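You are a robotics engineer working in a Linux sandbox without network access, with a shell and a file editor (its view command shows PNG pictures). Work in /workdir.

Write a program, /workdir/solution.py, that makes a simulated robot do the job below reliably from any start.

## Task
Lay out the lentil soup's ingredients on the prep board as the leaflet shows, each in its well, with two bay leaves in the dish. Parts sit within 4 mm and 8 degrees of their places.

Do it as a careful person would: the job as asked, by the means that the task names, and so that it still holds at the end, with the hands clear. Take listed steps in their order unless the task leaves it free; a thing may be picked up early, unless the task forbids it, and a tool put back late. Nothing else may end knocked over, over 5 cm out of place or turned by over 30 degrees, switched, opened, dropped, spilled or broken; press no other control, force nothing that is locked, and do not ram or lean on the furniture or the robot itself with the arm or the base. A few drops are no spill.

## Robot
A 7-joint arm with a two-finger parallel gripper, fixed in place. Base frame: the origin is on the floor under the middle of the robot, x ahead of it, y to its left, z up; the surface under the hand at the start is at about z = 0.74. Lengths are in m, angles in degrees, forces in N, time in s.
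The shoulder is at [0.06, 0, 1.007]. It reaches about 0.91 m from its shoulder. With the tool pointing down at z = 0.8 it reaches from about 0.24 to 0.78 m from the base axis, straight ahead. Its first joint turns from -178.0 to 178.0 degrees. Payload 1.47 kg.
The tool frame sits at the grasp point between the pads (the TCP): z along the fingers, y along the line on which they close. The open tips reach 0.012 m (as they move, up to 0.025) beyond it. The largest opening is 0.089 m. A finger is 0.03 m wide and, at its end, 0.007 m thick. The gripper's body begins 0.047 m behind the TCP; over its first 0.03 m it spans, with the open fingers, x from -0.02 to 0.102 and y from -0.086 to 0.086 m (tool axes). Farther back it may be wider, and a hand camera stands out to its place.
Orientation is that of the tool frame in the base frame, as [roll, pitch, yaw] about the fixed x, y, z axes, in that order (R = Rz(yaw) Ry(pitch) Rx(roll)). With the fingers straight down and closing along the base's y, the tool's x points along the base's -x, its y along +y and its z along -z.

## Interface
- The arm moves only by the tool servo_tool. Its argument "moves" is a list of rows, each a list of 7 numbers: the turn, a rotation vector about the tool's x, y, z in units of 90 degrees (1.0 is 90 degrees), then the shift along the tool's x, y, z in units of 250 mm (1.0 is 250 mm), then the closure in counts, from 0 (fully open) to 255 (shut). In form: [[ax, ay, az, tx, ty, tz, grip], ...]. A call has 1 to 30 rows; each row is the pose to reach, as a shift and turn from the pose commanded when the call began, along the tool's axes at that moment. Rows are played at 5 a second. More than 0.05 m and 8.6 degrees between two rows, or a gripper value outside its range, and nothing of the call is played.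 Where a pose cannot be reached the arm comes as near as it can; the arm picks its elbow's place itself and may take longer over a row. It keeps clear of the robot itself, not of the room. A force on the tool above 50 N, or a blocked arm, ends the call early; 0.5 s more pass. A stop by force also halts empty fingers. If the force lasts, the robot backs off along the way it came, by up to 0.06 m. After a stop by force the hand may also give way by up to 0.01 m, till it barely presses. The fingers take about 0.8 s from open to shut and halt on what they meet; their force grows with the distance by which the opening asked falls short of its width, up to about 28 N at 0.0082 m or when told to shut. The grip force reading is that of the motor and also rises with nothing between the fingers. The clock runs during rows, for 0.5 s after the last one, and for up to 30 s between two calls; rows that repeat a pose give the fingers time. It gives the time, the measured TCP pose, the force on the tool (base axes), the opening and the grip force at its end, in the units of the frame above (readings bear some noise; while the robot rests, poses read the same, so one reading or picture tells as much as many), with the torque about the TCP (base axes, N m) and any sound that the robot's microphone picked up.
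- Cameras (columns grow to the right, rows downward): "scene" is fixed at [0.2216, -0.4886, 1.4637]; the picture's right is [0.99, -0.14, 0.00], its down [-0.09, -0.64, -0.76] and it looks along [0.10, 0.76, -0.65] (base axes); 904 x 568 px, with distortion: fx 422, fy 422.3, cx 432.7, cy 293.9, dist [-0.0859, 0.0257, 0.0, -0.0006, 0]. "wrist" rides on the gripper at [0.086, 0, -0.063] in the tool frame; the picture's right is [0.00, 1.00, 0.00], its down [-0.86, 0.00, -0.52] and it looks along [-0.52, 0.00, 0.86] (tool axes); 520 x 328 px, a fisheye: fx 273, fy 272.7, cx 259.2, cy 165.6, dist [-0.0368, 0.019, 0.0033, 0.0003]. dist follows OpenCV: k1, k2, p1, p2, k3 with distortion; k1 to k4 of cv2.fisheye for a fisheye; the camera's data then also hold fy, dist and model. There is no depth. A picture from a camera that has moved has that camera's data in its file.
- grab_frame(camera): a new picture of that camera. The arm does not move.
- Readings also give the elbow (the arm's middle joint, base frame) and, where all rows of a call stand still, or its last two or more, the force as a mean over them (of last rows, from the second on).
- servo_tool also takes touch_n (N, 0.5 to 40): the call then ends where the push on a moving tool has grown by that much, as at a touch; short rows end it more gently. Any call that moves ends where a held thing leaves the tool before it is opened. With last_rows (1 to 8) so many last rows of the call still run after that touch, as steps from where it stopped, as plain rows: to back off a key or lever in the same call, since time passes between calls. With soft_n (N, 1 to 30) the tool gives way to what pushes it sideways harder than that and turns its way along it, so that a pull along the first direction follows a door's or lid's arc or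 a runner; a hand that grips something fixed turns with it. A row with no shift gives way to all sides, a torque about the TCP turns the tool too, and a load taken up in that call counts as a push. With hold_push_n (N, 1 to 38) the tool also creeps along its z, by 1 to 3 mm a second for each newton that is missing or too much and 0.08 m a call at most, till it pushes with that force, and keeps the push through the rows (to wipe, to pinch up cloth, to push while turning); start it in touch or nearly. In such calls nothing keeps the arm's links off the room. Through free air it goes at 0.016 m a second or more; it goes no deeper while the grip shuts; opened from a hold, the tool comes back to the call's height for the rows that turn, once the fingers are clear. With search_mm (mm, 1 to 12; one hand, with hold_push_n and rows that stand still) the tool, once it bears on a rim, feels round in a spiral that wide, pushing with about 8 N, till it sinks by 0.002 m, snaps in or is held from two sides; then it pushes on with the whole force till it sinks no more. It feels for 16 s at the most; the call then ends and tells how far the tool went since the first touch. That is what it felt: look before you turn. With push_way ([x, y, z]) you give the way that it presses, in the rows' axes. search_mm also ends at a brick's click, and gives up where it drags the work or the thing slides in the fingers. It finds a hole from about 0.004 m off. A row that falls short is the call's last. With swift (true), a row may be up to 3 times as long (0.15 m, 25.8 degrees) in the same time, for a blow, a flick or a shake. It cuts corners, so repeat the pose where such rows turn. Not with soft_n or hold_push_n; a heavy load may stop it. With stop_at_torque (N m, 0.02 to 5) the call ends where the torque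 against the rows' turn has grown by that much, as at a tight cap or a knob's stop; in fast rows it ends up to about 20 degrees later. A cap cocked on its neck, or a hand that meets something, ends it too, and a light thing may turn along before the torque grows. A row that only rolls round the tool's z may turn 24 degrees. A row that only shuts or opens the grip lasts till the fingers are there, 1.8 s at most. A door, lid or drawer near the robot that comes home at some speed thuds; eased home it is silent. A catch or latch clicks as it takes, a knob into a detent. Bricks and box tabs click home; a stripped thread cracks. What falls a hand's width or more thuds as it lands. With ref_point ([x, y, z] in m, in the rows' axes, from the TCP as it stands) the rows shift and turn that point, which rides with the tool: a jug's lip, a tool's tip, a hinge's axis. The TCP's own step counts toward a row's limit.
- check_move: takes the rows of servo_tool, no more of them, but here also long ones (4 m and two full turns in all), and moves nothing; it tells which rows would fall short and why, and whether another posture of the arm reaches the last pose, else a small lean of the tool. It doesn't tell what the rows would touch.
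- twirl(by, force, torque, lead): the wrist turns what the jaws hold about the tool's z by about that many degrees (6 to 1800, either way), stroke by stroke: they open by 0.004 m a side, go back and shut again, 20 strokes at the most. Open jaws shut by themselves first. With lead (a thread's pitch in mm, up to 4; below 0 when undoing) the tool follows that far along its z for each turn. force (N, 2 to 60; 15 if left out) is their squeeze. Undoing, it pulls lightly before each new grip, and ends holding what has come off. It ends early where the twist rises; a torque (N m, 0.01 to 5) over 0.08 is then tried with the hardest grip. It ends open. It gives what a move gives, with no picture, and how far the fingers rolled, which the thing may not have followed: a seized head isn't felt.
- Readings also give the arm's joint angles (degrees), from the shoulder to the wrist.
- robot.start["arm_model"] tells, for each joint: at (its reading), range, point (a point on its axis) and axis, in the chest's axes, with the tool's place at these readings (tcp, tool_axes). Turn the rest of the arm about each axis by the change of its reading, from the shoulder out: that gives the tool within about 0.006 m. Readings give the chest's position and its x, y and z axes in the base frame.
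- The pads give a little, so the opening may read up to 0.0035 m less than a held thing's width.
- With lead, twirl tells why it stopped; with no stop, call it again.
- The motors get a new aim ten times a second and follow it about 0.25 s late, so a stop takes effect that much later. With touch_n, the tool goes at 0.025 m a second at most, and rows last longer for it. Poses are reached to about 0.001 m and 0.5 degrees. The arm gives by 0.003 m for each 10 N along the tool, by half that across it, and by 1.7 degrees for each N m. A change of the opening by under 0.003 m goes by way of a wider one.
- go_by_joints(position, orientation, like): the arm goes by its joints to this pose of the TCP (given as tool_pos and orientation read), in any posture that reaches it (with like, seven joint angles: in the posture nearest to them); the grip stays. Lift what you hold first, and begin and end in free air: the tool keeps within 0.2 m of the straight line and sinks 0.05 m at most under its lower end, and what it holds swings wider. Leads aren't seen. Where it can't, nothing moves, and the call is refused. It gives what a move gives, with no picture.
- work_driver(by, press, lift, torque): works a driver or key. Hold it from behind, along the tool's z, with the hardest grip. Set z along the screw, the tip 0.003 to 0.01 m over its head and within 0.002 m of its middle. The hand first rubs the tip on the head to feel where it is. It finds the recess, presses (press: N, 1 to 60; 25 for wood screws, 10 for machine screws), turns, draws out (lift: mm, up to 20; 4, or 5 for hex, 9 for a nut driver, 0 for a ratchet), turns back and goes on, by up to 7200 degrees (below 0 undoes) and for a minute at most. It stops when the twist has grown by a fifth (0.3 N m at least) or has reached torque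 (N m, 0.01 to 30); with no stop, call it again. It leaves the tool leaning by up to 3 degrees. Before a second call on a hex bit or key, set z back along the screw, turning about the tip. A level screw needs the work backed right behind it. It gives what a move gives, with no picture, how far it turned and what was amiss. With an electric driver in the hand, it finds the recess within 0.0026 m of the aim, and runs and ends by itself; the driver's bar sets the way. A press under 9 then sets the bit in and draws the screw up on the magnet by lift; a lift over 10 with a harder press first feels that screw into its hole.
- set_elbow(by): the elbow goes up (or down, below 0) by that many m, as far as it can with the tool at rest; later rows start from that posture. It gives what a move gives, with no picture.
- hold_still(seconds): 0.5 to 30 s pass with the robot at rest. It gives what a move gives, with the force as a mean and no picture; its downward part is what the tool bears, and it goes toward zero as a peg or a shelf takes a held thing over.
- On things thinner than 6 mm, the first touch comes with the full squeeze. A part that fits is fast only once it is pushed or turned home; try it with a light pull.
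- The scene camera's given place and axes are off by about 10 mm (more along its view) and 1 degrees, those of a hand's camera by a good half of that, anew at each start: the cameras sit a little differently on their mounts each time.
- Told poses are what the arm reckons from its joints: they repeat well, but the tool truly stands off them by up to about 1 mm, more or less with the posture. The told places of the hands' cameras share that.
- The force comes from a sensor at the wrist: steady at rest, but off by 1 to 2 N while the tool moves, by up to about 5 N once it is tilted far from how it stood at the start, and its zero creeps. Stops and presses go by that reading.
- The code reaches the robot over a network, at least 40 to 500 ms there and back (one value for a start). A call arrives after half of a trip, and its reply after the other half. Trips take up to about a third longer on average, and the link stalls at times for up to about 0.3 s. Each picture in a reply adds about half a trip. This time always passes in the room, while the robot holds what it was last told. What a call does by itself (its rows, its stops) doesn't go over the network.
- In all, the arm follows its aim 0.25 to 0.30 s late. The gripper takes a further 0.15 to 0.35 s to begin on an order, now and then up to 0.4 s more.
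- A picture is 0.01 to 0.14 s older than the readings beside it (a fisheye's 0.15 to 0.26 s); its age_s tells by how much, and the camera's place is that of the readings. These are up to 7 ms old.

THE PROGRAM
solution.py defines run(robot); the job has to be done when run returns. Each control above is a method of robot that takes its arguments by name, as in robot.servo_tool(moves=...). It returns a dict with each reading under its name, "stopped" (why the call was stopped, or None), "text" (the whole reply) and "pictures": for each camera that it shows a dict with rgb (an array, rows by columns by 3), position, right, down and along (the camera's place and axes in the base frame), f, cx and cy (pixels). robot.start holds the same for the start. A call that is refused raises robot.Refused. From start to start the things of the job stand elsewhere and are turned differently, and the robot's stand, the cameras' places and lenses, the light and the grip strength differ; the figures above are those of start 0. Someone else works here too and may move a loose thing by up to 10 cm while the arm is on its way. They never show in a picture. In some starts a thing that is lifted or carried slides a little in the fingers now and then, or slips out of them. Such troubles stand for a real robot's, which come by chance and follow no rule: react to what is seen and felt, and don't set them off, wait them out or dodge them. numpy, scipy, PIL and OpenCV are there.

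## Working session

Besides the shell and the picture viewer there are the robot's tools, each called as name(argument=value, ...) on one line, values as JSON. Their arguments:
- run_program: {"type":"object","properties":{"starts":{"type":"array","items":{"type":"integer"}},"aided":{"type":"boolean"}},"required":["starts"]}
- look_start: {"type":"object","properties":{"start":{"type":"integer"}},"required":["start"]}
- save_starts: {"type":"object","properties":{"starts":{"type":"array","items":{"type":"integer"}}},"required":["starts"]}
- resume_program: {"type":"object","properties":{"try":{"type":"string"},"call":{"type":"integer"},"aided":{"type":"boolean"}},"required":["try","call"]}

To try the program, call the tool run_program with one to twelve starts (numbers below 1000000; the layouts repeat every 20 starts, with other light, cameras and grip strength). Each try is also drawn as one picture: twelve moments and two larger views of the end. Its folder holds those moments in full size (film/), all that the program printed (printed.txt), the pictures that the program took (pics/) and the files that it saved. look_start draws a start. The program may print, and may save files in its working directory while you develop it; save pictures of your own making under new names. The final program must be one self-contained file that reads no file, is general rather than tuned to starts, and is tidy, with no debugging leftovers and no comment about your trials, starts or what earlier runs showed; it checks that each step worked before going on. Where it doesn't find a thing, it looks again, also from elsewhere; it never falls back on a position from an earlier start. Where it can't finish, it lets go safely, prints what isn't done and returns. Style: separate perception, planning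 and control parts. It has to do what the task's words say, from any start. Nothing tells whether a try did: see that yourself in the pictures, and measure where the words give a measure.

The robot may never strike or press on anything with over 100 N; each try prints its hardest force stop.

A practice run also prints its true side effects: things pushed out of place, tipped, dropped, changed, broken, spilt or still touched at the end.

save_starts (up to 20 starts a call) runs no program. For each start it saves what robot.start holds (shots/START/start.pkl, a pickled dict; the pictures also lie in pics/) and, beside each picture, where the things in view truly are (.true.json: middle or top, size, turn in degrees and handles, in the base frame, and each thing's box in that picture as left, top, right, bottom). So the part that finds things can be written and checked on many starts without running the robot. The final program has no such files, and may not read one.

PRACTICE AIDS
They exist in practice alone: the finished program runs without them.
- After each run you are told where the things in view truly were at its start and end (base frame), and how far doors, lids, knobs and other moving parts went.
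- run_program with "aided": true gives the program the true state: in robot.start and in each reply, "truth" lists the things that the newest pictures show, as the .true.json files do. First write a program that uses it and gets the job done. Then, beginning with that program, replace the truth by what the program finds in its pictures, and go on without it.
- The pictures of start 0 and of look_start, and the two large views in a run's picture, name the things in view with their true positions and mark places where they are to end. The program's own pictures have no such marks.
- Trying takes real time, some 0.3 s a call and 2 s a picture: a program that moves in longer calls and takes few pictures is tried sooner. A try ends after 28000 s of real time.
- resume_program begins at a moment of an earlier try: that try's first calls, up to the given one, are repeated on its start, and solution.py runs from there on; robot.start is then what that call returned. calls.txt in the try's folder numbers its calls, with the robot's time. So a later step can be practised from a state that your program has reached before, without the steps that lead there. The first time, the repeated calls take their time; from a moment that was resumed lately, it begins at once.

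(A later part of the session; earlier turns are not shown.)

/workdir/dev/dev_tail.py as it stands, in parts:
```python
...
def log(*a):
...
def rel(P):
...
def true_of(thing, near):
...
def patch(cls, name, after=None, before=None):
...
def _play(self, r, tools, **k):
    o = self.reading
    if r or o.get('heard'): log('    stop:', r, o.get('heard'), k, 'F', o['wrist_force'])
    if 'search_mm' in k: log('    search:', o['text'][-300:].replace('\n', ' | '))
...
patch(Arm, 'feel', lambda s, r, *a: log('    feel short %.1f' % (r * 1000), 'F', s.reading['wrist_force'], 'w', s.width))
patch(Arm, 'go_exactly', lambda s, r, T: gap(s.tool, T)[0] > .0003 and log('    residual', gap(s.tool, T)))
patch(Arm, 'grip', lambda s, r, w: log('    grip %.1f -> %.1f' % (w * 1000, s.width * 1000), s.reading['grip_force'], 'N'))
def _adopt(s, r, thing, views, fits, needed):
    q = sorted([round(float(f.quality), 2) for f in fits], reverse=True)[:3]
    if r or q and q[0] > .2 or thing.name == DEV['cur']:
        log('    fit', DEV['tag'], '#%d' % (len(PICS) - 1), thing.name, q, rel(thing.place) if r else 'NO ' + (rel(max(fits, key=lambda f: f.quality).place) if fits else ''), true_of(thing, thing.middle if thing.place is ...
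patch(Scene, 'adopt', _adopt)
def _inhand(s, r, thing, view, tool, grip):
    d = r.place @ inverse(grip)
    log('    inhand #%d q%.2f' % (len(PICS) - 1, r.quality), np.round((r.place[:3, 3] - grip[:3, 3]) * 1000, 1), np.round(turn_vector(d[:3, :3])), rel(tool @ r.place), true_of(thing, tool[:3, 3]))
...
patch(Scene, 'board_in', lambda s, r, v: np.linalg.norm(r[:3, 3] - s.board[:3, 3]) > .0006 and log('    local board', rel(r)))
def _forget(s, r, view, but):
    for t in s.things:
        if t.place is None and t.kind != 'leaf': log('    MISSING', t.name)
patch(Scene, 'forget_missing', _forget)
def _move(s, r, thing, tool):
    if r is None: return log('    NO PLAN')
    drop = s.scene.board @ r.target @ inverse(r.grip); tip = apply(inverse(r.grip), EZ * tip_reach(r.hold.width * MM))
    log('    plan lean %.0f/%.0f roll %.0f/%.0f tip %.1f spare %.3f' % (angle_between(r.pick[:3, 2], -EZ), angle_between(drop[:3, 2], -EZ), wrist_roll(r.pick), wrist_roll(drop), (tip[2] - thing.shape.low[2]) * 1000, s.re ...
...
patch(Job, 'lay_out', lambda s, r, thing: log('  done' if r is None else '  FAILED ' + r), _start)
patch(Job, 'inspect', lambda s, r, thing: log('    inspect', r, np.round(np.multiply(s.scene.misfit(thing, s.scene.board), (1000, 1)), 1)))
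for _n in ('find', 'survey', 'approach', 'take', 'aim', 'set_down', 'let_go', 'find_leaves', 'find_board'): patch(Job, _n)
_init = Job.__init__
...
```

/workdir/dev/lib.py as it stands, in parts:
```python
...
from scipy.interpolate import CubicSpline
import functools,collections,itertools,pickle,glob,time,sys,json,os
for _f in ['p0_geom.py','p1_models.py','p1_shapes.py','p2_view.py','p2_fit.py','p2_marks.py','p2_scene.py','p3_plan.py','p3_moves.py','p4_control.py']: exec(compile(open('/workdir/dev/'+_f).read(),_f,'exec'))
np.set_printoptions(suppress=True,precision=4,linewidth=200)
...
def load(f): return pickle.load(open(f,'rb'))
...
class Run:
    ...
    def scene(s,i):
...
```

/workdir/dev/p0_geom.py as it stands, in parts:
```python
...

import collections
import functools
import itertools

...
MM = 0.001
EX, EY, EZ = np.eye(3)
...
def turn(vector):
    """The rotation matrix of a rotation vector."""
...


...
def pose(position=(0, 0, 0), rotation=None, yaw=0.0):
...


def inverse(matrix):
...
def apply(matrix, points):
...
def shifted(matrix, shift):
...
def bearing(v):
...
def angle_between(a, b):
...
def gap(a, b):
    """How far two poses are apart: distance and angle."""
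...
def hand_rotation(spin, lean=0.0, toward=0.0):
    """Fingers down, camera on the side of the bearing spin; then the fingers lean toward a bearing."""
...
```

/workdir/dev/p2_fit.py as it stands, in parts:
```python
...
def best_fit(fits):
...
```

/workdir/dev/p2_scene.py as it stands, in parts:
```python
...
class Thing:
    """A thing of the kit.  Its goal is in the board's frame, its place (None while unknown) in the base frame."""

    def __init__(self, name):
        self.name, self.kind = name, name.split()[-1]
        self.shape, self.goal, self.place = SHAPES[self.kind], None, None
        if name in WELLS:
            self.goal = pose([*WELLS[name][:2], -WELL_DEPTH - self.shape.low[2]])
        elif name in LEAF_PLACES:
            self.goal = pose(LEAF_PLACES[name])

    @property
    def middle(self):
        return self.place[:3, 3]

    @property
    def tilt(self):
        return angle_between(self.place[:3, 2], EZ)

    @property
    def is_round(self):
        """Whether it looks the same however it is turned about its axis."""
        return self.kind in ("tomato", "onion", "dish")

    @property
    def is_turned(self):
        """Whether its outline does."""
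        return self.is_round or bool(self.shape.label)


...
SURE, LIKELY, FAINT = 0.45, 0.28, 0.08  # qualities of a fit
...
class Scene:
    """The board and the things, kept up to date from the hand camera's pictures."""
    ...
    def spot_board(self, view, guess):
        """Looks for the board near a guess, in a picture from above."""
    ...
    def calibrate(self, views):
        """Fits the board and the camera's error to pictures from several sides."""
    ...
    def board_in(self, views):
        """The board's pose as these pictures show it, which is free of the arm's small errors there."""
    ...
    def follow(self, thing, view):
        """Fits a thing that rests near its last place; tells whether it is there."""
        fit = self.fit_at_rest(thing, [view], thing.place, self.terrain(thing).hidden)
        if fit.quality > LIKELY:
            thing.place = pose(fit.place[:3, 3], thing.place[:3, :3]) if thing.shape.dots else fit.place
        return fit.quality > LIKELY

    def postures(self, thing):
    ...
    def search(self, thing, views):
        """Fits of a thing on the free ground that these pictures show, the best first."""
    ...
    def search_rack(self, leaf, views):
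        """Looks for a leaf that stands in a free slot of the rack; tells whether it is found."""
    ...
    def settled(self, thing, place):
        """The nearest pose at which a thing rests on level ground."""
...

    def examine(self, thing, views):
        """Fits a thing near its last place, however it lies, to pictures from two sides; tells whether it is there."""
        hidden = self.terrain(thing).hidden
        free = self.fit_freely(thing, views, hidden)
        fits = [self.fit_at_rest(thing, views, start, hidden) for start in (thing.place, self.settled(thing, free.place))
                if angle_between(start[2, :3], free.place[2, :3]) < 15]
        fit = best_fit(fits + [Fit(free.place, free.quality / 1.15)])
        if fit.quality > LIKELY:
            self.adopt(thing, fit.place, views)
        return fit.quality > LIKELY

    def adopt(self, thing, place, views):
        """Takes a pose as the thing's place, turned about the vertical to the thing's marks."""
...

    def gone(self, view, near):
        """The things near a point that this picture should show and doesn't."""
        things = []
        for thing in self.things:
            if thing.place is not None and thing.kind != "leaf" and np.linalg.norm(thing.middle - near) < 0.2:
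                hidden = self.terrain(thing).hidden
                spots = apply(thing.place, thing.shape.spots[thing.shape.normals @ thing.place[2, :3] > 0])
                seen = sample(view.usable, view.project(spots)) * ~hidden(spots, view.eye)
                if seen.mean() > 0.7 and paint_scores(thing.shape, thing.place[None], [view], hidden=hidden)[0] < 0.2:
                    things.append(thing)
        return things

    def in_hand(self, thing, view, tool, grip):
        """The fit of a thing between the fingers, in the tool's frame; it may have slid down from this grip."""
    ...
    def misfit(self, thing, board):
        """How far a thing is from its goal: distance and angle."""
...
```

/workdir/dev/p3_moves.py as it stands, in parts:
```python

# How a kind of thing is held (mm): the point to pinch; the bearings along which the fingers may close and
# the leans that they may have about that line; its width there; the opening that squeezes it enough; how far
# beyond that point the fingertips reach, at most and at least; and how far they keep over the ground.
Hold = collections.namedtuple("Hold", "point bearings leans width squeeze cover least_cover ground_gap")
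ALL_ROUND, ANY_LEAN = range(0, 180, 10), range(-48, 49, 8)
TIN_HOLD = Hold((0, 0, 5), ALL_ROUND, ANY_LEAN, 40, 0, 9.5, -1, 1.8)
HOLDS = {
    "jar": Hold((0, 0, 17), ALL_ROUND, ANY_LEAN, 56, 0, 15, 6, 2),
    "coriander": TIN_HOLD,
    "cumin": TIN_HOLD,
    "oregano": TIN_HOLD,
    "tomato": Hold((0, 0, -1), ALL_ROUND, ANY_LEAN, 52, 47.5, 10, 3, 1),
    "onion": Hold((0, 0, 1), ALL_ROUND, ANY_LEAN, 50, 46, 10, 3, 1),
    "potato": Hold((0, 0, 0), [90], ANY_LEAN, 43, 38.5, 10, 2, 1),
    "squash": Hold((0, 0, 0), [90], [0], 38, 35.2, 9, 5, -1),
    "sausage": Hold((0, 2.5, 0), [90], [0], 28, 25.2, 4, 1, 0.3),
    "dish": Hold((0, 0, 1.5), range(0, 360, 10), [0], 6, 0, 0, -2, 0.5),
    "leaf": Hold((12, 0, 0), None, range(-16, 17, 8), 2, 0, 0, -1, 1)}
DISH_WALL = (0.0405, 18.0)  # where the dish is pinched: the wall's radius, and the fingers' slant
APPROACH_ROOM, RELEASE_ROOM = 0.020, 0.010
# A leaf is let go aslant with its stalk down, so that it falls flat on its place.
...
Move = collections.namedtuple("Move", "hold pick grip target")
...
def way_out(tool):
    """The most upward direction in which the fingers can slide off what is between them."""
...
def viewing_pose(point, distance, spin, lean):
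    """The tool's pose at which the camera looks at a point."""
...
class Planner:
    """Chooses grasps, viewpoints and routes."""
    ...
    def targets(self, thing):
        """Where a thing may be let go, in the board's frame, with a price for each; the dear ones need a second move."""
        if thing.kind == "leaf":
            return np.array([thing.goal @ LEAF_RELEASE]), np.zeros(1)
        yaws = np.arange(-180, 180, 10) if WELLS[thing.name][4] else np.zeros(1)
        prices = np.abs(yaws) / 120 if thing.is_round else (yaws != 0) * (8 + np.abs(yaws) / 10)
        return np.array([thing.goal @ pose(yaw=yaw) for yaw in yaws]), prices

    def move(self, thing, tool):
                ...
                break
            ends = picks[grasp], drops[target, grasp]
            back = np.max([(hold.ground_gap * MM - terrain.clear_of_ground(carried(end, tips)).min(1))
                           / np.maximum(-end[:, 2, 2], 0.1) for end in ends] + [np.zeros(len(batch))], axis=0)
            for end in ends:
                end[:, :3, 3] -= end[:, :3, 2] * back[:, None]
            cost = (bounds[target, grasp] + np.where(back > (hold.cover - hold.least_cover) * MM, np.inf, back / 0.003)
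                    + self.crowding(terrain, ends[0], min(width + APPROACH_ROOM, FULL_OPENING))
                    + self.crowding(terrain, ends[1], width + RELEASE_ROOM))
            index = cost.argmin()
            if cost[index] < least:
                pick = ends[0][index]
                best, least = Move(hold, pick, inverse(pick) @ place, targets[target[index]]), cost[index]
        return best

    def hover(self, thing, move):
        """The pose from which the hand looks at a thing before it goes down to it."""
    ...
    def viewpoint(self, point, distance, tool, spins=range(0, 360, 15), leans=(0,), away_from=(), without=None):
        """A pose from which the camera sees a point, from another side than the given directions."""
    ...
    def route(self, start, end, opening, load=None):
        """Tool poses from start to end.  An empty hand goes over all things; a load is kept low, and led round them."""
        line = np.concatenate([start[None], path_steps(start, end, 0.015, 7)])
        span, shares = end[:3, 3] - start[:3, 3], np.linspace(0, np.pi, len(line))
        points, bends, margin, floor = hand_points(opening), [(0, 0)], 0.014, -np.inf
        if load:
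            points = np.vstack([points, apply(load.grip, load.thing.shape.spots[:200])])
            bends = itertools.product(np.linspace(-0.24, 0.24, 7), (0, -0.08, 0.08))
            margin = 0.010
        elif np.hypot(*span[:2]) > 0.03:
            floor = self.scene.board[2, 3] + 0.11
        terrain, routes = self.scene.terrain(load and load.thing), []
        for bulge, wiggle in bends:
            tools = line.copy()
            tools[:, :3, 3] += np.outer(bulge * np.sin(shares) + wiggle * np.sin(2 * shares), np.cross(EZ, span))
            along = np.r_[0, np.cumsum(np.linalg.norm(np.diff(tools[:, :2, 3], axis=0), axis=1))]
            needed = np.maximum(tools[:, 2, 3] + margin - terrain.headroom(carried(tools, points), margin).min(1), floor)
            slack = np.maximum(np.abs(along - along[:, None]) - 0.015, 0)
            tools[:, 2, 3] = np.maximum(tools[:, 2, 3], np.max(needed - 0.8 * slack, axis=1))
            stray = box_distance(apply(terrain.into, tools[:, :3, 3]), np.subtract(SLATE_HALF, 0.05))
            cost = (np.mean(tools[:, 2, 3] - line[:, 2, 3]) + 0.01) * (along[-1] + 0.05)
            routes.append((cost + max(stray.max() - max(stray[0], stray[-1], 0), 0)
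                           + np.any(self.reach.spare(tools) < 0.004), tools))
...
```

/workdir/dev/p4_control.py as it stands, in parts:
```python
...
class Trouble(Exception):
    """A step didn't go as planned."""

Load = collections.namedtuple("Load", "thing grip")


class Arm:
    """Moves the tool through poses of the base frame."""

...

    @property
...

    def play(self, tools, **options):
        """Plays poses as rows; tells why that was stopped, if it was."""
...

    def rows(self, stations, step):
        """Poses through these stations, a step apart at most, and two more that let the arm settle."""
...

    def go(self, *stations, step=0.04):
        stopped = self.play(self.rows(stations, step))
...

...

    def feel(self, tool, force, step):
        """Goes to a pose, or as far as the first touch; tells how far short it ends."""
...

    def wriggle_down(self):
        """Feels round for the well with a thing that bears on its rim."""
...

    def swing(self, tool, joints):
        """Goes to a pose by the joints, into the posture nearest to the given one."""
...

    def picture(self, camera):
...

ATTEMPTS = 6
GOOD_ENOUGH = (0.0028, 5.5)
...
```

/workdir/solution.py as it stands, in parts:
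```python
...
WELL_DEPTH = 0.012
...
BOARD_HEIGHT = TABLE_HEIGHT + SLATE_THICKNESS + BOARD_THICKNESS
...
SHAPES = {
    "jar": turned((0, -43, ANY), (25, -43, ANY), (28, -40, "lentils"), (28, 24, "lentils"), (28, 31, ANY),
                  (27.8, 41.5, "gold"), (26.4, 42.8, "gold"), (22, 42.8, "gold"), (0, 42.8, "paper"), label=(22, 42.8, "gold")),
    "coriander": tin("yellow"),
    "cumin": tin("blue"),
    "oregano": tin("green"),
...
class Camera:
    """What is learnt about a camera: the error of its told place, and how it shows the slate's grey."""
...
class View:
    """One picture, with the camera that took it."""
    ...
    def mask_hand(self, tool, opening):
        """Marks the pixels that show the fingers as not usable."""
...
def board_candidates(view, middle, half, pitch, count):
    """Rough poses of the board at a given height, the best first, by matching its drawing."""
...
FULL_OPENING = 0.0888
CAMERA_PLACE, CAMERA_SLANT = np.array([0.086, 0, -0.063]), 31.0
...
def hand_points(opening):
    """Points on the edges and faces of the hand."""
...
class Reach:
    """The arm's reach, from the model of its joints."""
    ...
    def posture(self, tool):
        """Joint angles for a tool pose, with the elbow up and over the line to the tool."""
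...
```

```bash
cd /workdir/dev && python3 - <<'E'
s=open('p2_scene.py').read()
s=s.replace('''    def examine(self, thing, views):''','''    def examine(self, thing, views, needed=LIKELY):''')
s=s.replace('''                if angle_between(start[2, :3], free.place[2, :3]) < 15]''','''                if not thing.shape.dots or angle_between(start[2, :3], free.place[2, :3]) < 15]''')
s=s.replace('''        if fit.quality > LIKELY:
            self.adopt(thing, fit.place, views)
        return fit.quality > LIKELY
''','''        if fit.quality > needed:
            self.adopt(thing, fit.place, views)
        return fit.quality > needed
''')
s=s.replace('''self.shape, self.goal, self.place = SHAPES[self.kind], None, None''','''self.shape, self.goal, self.place, self.roll = SHAPES[self.kind], None, None, 0.0''')
s=s.replace('''    @property
    def is_round(self):''','''    @property
    def in_rack(self):
        return self.kind == "leaf" and (self.place is None or self.tilt > 60)

    @property
    def is_round(self):''')
open('p2_scene.py','w').write(s)

s=open('p3_moves.py').read()
a=s.index('# How a kind of thing');b=s.index('DISH_WALL')
s=s[:a]+'''# How a kind of thing is held (mm): the point to pinch; the bearings along which the fingers may close and
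# the leans that they may have about that line; its width there; the opening that squeezes it enough; how much
# wider they open to let go; how far beyond that point the fingertips reach, at most and at least; and how far
# they keep over the ground.
Hold = collections.namedtuple("Hold", "point bearings leans width squeeze room cover least_cover ground_gap")
ALL_ROUND, ANY_LEAN = range(0, 180, 10), range(-48, 49, 8)
TIN_HOLD = Hold((0, 0, 5), ALL_ROUND, ANY_LEAN, 40, 0, 10, 9.5, -1, 1.8)
HOLDS = {
    "jar": Hold((0, 0, 17), ALL_ROUND, ANY_LEAN, 56, 0, 10, 15, 6, 2),
    "coriander": TIN_HOLD,
    "cumin": TIN_HOLD,
    "oregano": TIN_HOLD,
    "tomato": Hold((0, 0, -1), ALL_ROUND, ANY_LEAN, 52, 47.2, 12, 10, 3, 1),
    "onion": Hold((0, 0, 1), ALL_ROUND, ANY_LEAN, 50, 46.2, 10, 10, 3, 1),
    "potato": Hold((0, 0, 0), [90], ANY_LEAN, 43, 38.5, 10, 10, 2, 1),
    "squash": Hold((0, 0, 0), [90], [0], 38, 35.2, 10, 9, 5, -1),
    "sausage": Hold((0, 2.5, 0), [90], [0], 28, 25.2, 2, 4, 1, 0.3),
    "dish": Hold((0, 0, 1.5), range(0, 360, 10), [0], 6, 0, 10, 0, -2, 0.5),
    "leaf": Hold((12, 0, 0), None, range(-16, 17, 8), 2, 0, 6, 0, -1, 1)}
'''+s[b:]
s=s.replace("APPROACH_ROOM, RELEASE_ROOM = 0.020, 0.010","APPROACH_ROOM = 0.020")
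s=s.replace("width + RELEASE_ROOM))","width + hold.room * MM))")
s=s.replace("prices = np.abs(yaws) / 120 if thing.is_round","prices = np.abs(yaws) / 40 if thing.is_round")
s=s.replace("Move(hold, pick, inverse(pick) @ place, targets[target[index]]), cost[index]\n        return best","Move(hold, pick, inverse(pick) @ place, targets[target[index]]), cost[index]\n        return best")
s=s.replace("""        points, bends, margin, floor = hand_points(opening), [(0, 0)], 0.014, -np.inf""","""        points, bends, margin, floor = hand_points(opening), [(0, 0)], 0.014, -np.inf""").replace("            margin = 0.010\n","            margin = 0.012\n")
open('p3_moves.py','w').write(s)

s=open('p4_control.py').read()
s=s.replace('Load = collections.namedtuple("Load", "thing grip")','''# What the hand holds: the thing, its pose in the tool's frame, and the tool's pose where it was picked up.
Load = collections.namedtuple("Load", "thing grip pick")''')
a=s.index('    def go(self');b=s.index('    def feel(')
s=s[:a]+'''    def go(self, *stations, step=0.04, **options):
        stopped = self.play(self.rows(stations, step), **options)
        if stopped or np.any(np.greater(gap(self.tool, stations[-1]), (0.004, 2))):
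            raise Trouble(stopped or "the arm fell short")

    def go_exactly(self, tool):
        for _ in range(3):
            if np.any(np.greater(gap(self.tool, tool), (0.0007, 0.5))):
                self.go(tool, step=0.01)

'''+s[b:]
s=s.replace('''    def play(self, tools''','''    @property
    def is_holding(self):
        return self.width > 0.0008 and self.reading["grip_force"] > 1.5

    def play(self, tools''')
s=s.replace('''    def swing(self''','''    def squeeze(self, opening):
        """Grips; where that turns out too light, once more and as much tighter as is missing."""
        self.grip(opening)
        missing = LIGHT_GRIP - self.reading["grip_force"]
        if missing > 1.5 and opening > 0:
            self.grip(opening + 0.010)
            self.grip(opening - missing / GRIP_STIFFNESS)

    def swing(self''')
s=s.replace('''class Arm:''','''LIGHT_GRIP, GRIP_STIFFNESS = 5.0, 28 / 0.0082


class Arm:''').replace('''pick")


LIGHT''','''pick")
LIGHT''')
a=s.index('ATTEMPTS = 6')
s=s[:a]+'''ATTEMPTS = 8
GOOD_ENOUGH = (0.0028, 5.5)
# The points of the board's frame that the hand looks down on when it searches, round after round.
SURVEY = (((0.31, 0), (-0.32, 0)), ((0, 0),), ((-0.28, -0.12), (0.28, -0.12)), ((0.40, 0.08), (-0.40, 0.08)))


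class Job:
    """Finds the kit, and lays its parts out one after the other."""

    def __init__(self, robot):
        self.arm, self.scene, self.reach = Arm(robot), Scene(), Reach(robot.start)
        self.planner, self.load = Planner(self.scene, self.reach), None

    # Looking

    def look(self):
        view = View(self.arm.picture("wrist"), self.scene.camera)
        view.mask_hand(self.arm.tool, self.arm.width)
        return view

    def travel(self, tool, opening):
        stations = self.planner.route(self.arm.tool, tool, max(self.arm.opening, opening))
        self.arm.opening = opening
        self.arm.go(*stations)

    def look_at(self, point, distance, **wishes):
        tool = self.planner.viewpoint(point, distance, self.arm.tool, **wishes)
        if tool is None:
            raise Trouble("there is no place to look from")
        self.travel(tool, FULL_OPENING)
        return self.look()

    def look_down(self, x, y=0.0):
        """A picture from above a point of the board's frame."""
        spins = bearing(self.scene.board[:3, 1]) + np.array([0, 180])
        return self.look_at(apply(self.scene.board, (x, y, 0)), 0.26, spins=spins, leans=[CAMERA_SLANT])

    def look_round(self, thing):
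        """Pictures of a thing from two sides."""
        first = self.look_at(thing.middle, 0.17, without=thing)
        return [first, self.look_at(thing.middle, 0.17, away_from=[first.eye - thing.middle], without=thing)]

    def find_board(self):
        """Finds the board in the fixed camera's picture, then measures it with the hand's camera."""
        for aside in (100, 0, 50):
            overview = View(self.arm.picture("scene"), Camera())
            for _, guess in board_candidates(overview, np.array([0.25, 0, BOARD_HEIGHT]), 1.0, 0.008, 3):
                tools = np.array([viewing_pose(guess[:3, 3], 0.28, bearing(guess[:3, 1]) + spin, CAMERA_SLANT)
                                  for spin in (0, 180)])
                strain = self.reach.strain(tools)
                if np.isfinite(strain.min()):
                    self.arm.swing(tools[strain.argmin()], self.reach.posture(tools[strain.argmin()]))
                    view = self.look()
                    if self.scene.spot_board(view, guess) and self.measure_board(view):
                        return
            tool = pose(yaw=aside) @ pose([0.4, 0, 1.05], hand_rotation(0))
            self.arm.swing(tool, self.reach.posture(tool))
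        raise Trouble("the prep board isn't found")

    def measure_board(self, view):
        middle = self.scene.board[:3, 3]
        return self.scene.calibrate([view] + [self.look_at(middle, 0.24, spins=bearing(middle) + spin + np.array([-15, 0, 15]))
                                              for spin in (70, -70)])

    def survey(self):
        """Looks over the slate for all things, and closer for those that aren't plain to see."""
        views = [self.look_down(*spot) for spot in SURVEY[0]]
        for thing in self.scene.things:
            fits = [] if thing.in_rack else self.scene.search(thing, views)
            if fits and fits[0].quality > SURE:
                self.scene.adopt(thing, fits[0].place, views)
        for thing in self.scene.things:
            if thing.place is None:
                with contextlib.suppress(Trouble):
                    self.find(thing)

    def find_leaves(self):
        """Finds the leaves that stand in the rack; gives the pictures that show them."""
        rack, leaves = self.scene.rack, [thing for thing in self.scene.parts if thing.in_rack]
        for leaf in leaves:
            leaf.place = None
        for _ in range(2):
            if rack.place is not None:
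                spins = bearing(rack.place[:3, 0]) + np.arange(-45, 46, 15)
                faces = [self.look_at(rack.middle + EZ * 0.025, 0.17, spins=spins + side) for side in (0, 180)]
                if self.scene.examine(rack, faces):
                    for leaf in leaves:
                        self.scene.search_rack(leaf, faces)
                    return faces
            self.find(rack)
        return []

    def find(self, thing):
        """Finds a thing, near its last place or else anywhere; gives the pictures that show it."""
        views = self.find_leaves() if thing.in_rack else []
        if thing.place is not None:
            views = views or self.look_round(thing)
            if thing.in_rack or self.scene.examine(thing, views):
                return views
        for spots in ((), *SURVEY):
            thing.place, views = None, [self.look_down(*spot) for spot in spots] or views
            for place, quality in self.scene.search(thing, views)[:2]:
                if quality > FAINT:
                    thing.place = place
                    close = self.look_round(thing)
                    if self.scene.examine(thing, close, SURE):
                        return close
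        thing.place = None
        raise Trouble("it isn't found")

    # Handling

    def plan(self, thing):
        move = self.planner.move(thing, self.arm.tool)
        if move is None:
            raise Trouble("there is no way to hold it")
        return move

    def approach(self, thing):
        """Brings the hand over a thing, sees that all round it is as thought, and gives the move to make."""
        move = self.plan(thing)
        for wary in (True, False, False):
            self.travel(self.planner.hover(thing, move), min(move.hold.width * MM + APPROACH_ROOM, FULL_OPENING))
            view, before = self.look(), thing.place
            if not (thing.in_rack or self.scene.follow(thing, view)) or gap(before, thing.place)[0] > 0.004:
                raise Trouble("it isn't where it was")
            gone = self.scene.gone(view, thing) if wary else []
            if thing.in_rack and self.scene.rack in gone:
                raise Trouble("the rack isn't where it was")
            for other in gone:
                with contextlib.suppress(Trouble):
                    self.find(other)
            move = self.plan(thing)
            if not gone and gap(move.pick, self.arm.tool)[1] < 15:
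                break
        else:
            self.travel(self.planner.hover(thing, move), self.arm.opening)
        return move

    def take(self, thing, move):
        """Goes down to a thing and grips it; gives its fit between the open fingers."""
        self.arm.go_exactly(self.planner.hover(thing, move))
        if self.arm.feel(move.pick, 6, 0.005) > 0.002:
            raise Trouble("something is in the way")
        self.arm.go_exactly(move.pick)
        before = None
        if thing.kind != "leaf":
            before = self.scene.in_hand(thing, self.look(), self.arm.tool, move.grip)
            if before.quality < LIKELY:
                raise Trouble("it isn't between the fingers")
        self.arm.squeeze(move.hold.squeeze * MM)
        if not self.arm.is_holding or abs(self.arm.width / MM - move.hold.width) > 5.5:
            raise Trouble("the grip is wrong")
        self.load = Load(thing, move.grip, move.pick)
        return before

    def carry(self, tool, extra=0.0):
        """Lifts the load and takes it to a pose, slowly enough to stop at a touch."""
        *stations, end = self.planner.route(self.arm.tool, tool, self.arm.width, self.load)
        self.arm.go(shifted(stations[0], EZ * extra), step=0.008)
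        self.arm.go(*[shifted(station, EZ * extra) for station in stations], end, step=0.02, touch_n=5)

    def aim(self, move, before):
        """The tool's pose that sets the load on its target, from a picture that shows both."""
        thing, view = self.load.thing, self.look()
        if not self.arm.is_holding:
            raise Trouble("it has slipped out")
        if before:
            now = self.scene.in_hand(thing, view, self.arm.tool, move.grip)
            if now.quality < LIKELY:
                raise Trouble("it isn't seen in the hand")
            self.load = self.load._replace(grip=now.place if thing.shape.label else now.place @ inverse(before.place) @ move.grip)
        return self.scene.board_in([view]) @ move.target @ pose(rotation=turn(EX * thing.roll)) @ inverse(self.load.grip)

    def set_down(self, move, before):
        """Carries the load to its target, lowers it till it touches, and lets go."""
        thing, lift = self.load.thing, EZ * (0.035 if self.load.thing.kind == "leaf" else WELL_DEPTH + 0.014)
        self.carry(shifted(self.scene.board @ move.target @ inverse(move.grip), lift))
        for _ in range(3):
            drop = self.aim(move, before)
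            self.arm.go(shifted(drop, lift), step=0.01)
            self.arm.go_exactly(shifted(drop, EZ * (WELL_DEPTH + 0.004)))
            short = self.arm.feel(shifted(drop, -EZ * 0.002 * (thing.kind != "leaf")), 3, 0.0015)
            if short > 0.008 and thing.shape.label:
                self.arm.wriggle_down()
                short = self.arm.tool[2, 3] - drop[2, 3]
            if short < 0.008:
                break
            self.arm.go(shifted(drop, lift), step=0.01)
        else:
            raise Trouble("it doesn't go into its place")
        thing.place, thing.roll = self.scene.board @ (thing.goal if thing.kind == "leaf" else move.target), 0.0
        self.release(move.hold.room * MM)

    def release(self, room):
        """Opens the fingers by so much, and draws them off what is between them."""
        self.load = None
        self.arm.grip(min(self.arm.width + room, FULL_OPENING))
        self.arm.go(shifted(self.arm.tool, way_out(self.arm.tool) * 0.025), step=0.005)
        self.arm.go(shifted(self.arm.tool, EZ * 0.04))

    def let_go(self):
        """After trouble: puts back what the hand still holds, and withdraws."""
        room = 0.010
        if self.load:
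            thing, grip, pick = self.load
            with contextlib.suppress(Trouble):
                if self.arm.is_holding:
                    self.carry(shifted(pick, EZ * 0.04), extra=0.025)
                    self.arm.feel(shifted(pick, -EZ * 0.002), 3, 0.003)
            with contextlib.suppress(Trouble):
                if self.arm.is_holding and gap(self.arm.tool, pick)[0] > 0.04:
                    self.arm.feel(shifted(self.arm.tool, -EZ * 0.15), 3, 0.003)
            thing.place, thing.roll = self.scene.settled(thing, self.arm.tool @ grip), 0.0
            room = max(room, HOLDS[thing.kind].width * MM + APPROACH_ROOM - self.arm.width)
        with contextlib.suppress(Trouble):
            self.release(room)

    def sits(self, thing, views):
        """Whether these pictures show a thing in its place."""
        board = self.scene.board_in(views)
        return np.all(np.less(self.scene.misfit(thing, board), GOOD_ENOUGH)) and not thing.roll

    def lay_out(self, thing):
        """Brings one thing to its place; gives what is amiss if that fails."""
        amiss = None
        doubt = thing.place is None or thing.in_rack or self.scene.misfit(thing, self.scene.board)[0] < 0.02
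        for attempt in range(ATTEMPTS + 1):
            try:
                if doubt and self.sits(thing, self.find(thing)):
                    return None
                amiss, doubt = "it doesn't sit right", True
                if attempt < ATTEMPTS:
                    move = self.approach(thing)
                    self.set_down(move, self.take(thing, move))
            except Trouble as trouble:
                amiss, doubt = str(trouble), True
                self.let_go()
        return amiss

    def carry_out(self):
        """Does the job; gives what isn't done."""
        self.find_board()
        self.survey()
        faults = {thing: self.lay_out(thing) for thing in self.scene.parts}
        view = self.look_down(0)
        for thing in self.scene.parts:
            if faults[thing] or not self.scene.follow(thing, view) or self.scene.misfit(thing, self.scene.board)[0] > 0.004:
                faults[thing] = self.lay_out(thing)
        self.look_down(0)
        return [f"{thing.name}: {fault}" for thing, fault in faults.items() if fault]


def run(robot):
    try:
        faults = Job(robot).carry_out()
    except Trouble as trouble:
        faults = [str(trouble)]
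    print("Not done: " + "; ".join(faults) if faults else "All parts are in their places.")
'''
open('p4_control.py','w').write(s)
s=open('p0_geom.py').read()
s=s.replace("import collections\n","import collections\nimport contextlib\n")
open('p0_geom.py','w').write(s)
s=open('p2_scene.py').read()
s=s.replace('''    def gone(self, view, near):
        """The things near a point that this picture should show and doesn't."""
        things = []
        for thing in self.things:
            if thing.place is not None and thing.kind != "leaf" and np.linalg.norm(thing.middle - near) < 0.2:''','''    def gone(self, view, near):
        """The things near a given one that this picture should show and doesn't."""
        things = []
        for thing in self.things:
            if thing.place is not None and thing.kind != "leaf" and 0 < np.linalg.norm(thing.middle - near.middle) < 0.2:''')
open('p2_scene.py','w').write(s)

s=open('dev_tail.py').read()
a=s.index('def _adopt');b=s.index('def _inhand')
s=s[:a]+'''_examine = Scene.examine
def examine(s, thing, views, needed=LIKELY):
    got = []
    ff, fr = s.fit_freely, s.fit_at_rest
    s.fit_freely = lambda *a: (got.append(ff(*a)), got[-1])[1]
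    s.fit_at_rest = lambda *a: (got.append(fr(*a)), got[-1])[1]
    r = _examine(s, thing, views, needed); del s.fit_freely, s.fit_at_rest
    log('    examine #%d' % (len(PICS) - 1), thing.name, [round(float(f.quality), 2) for f in got], rel(thing.place) if r else 'NO ' + rel(best_fit(got).place), true_of(thing, thing.middle))
    return r
Scene.examine = examine
_follow = Scene.follow
def follow(s, thing, view):
    got = []; fr = s.fit_at_rest
    s.fit_at_rest = lambda *a: (got.append(fr(*a)), got[-1])[1]
    r = _follow(s, thing, view); del s.fit_at_rest
    log('    follow #%d' % (len(PICS) - 1), thing.name, '%.2f' % got[0].quality, rel(thing.place) if r else 'NO ' + rel(got[0].place), true_of(thing, thing.middle))
    return r
Scene.follow = follow
patch(Scene, 'search', lambda s, r, thing, views: log('    search #%d' % (len(PICS) - 1), thing.name, [round(float(f.quality), 2) for f in r[:3]], rel(r[0].place) if r else '', true_of(thing, r[0].place[:3, 3]) if r else ''))
patch(Scene, 'search_rack', lambda s, r, thing, views: log('    rack #%d' % (len(PICS) - 1), thing.name, rel(thing.place) + true_of(thing, thing.middle) if r else 'NO'))
'''+s[b:]
a=s.index('def _forget');b=s.index('def _move')
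s=s[:a]+"patch(Scene, 'gone', lambda s, r, *a: r and log('    GONE', [t.name for t in r]))\n"+s[b:]
s=s.replace("patch(Job, 'inspect', lambda s, r, thing: log('    inspect', r,","patch(Job, 'sits', lambda s, r, thing, views: log('    sits', r,")
s=s.replace("gap(s.tool, T)[0] > .0003 and","gap(s.tool, T)[0] > .0007 and")
s=s.replace("'find_leaves', 'find_board')","'find_leaves', 'find_board', 'carry')")
s=s.replace("if r or o.get('heard'): log('    stop:', r,","if r and ('as was asked' not in r or k.get('touch_n') != 3) or o.get('heard'): log('    stop:', r and r[:70],")
open('dev_tail.py','w').write(s)
E
sed -i 's/import functools,collections,/import contextlib,functools,collections,/' lib.py; python3 build.py dev_tail.py && python3 -c "import ast;ast.parse(open('/workdir/solution.py').read())" && python3 -m pyflakes ../solution.py 2>&1 | head
```

```text
1692 lines
python3.13: No module named pyflakes
```

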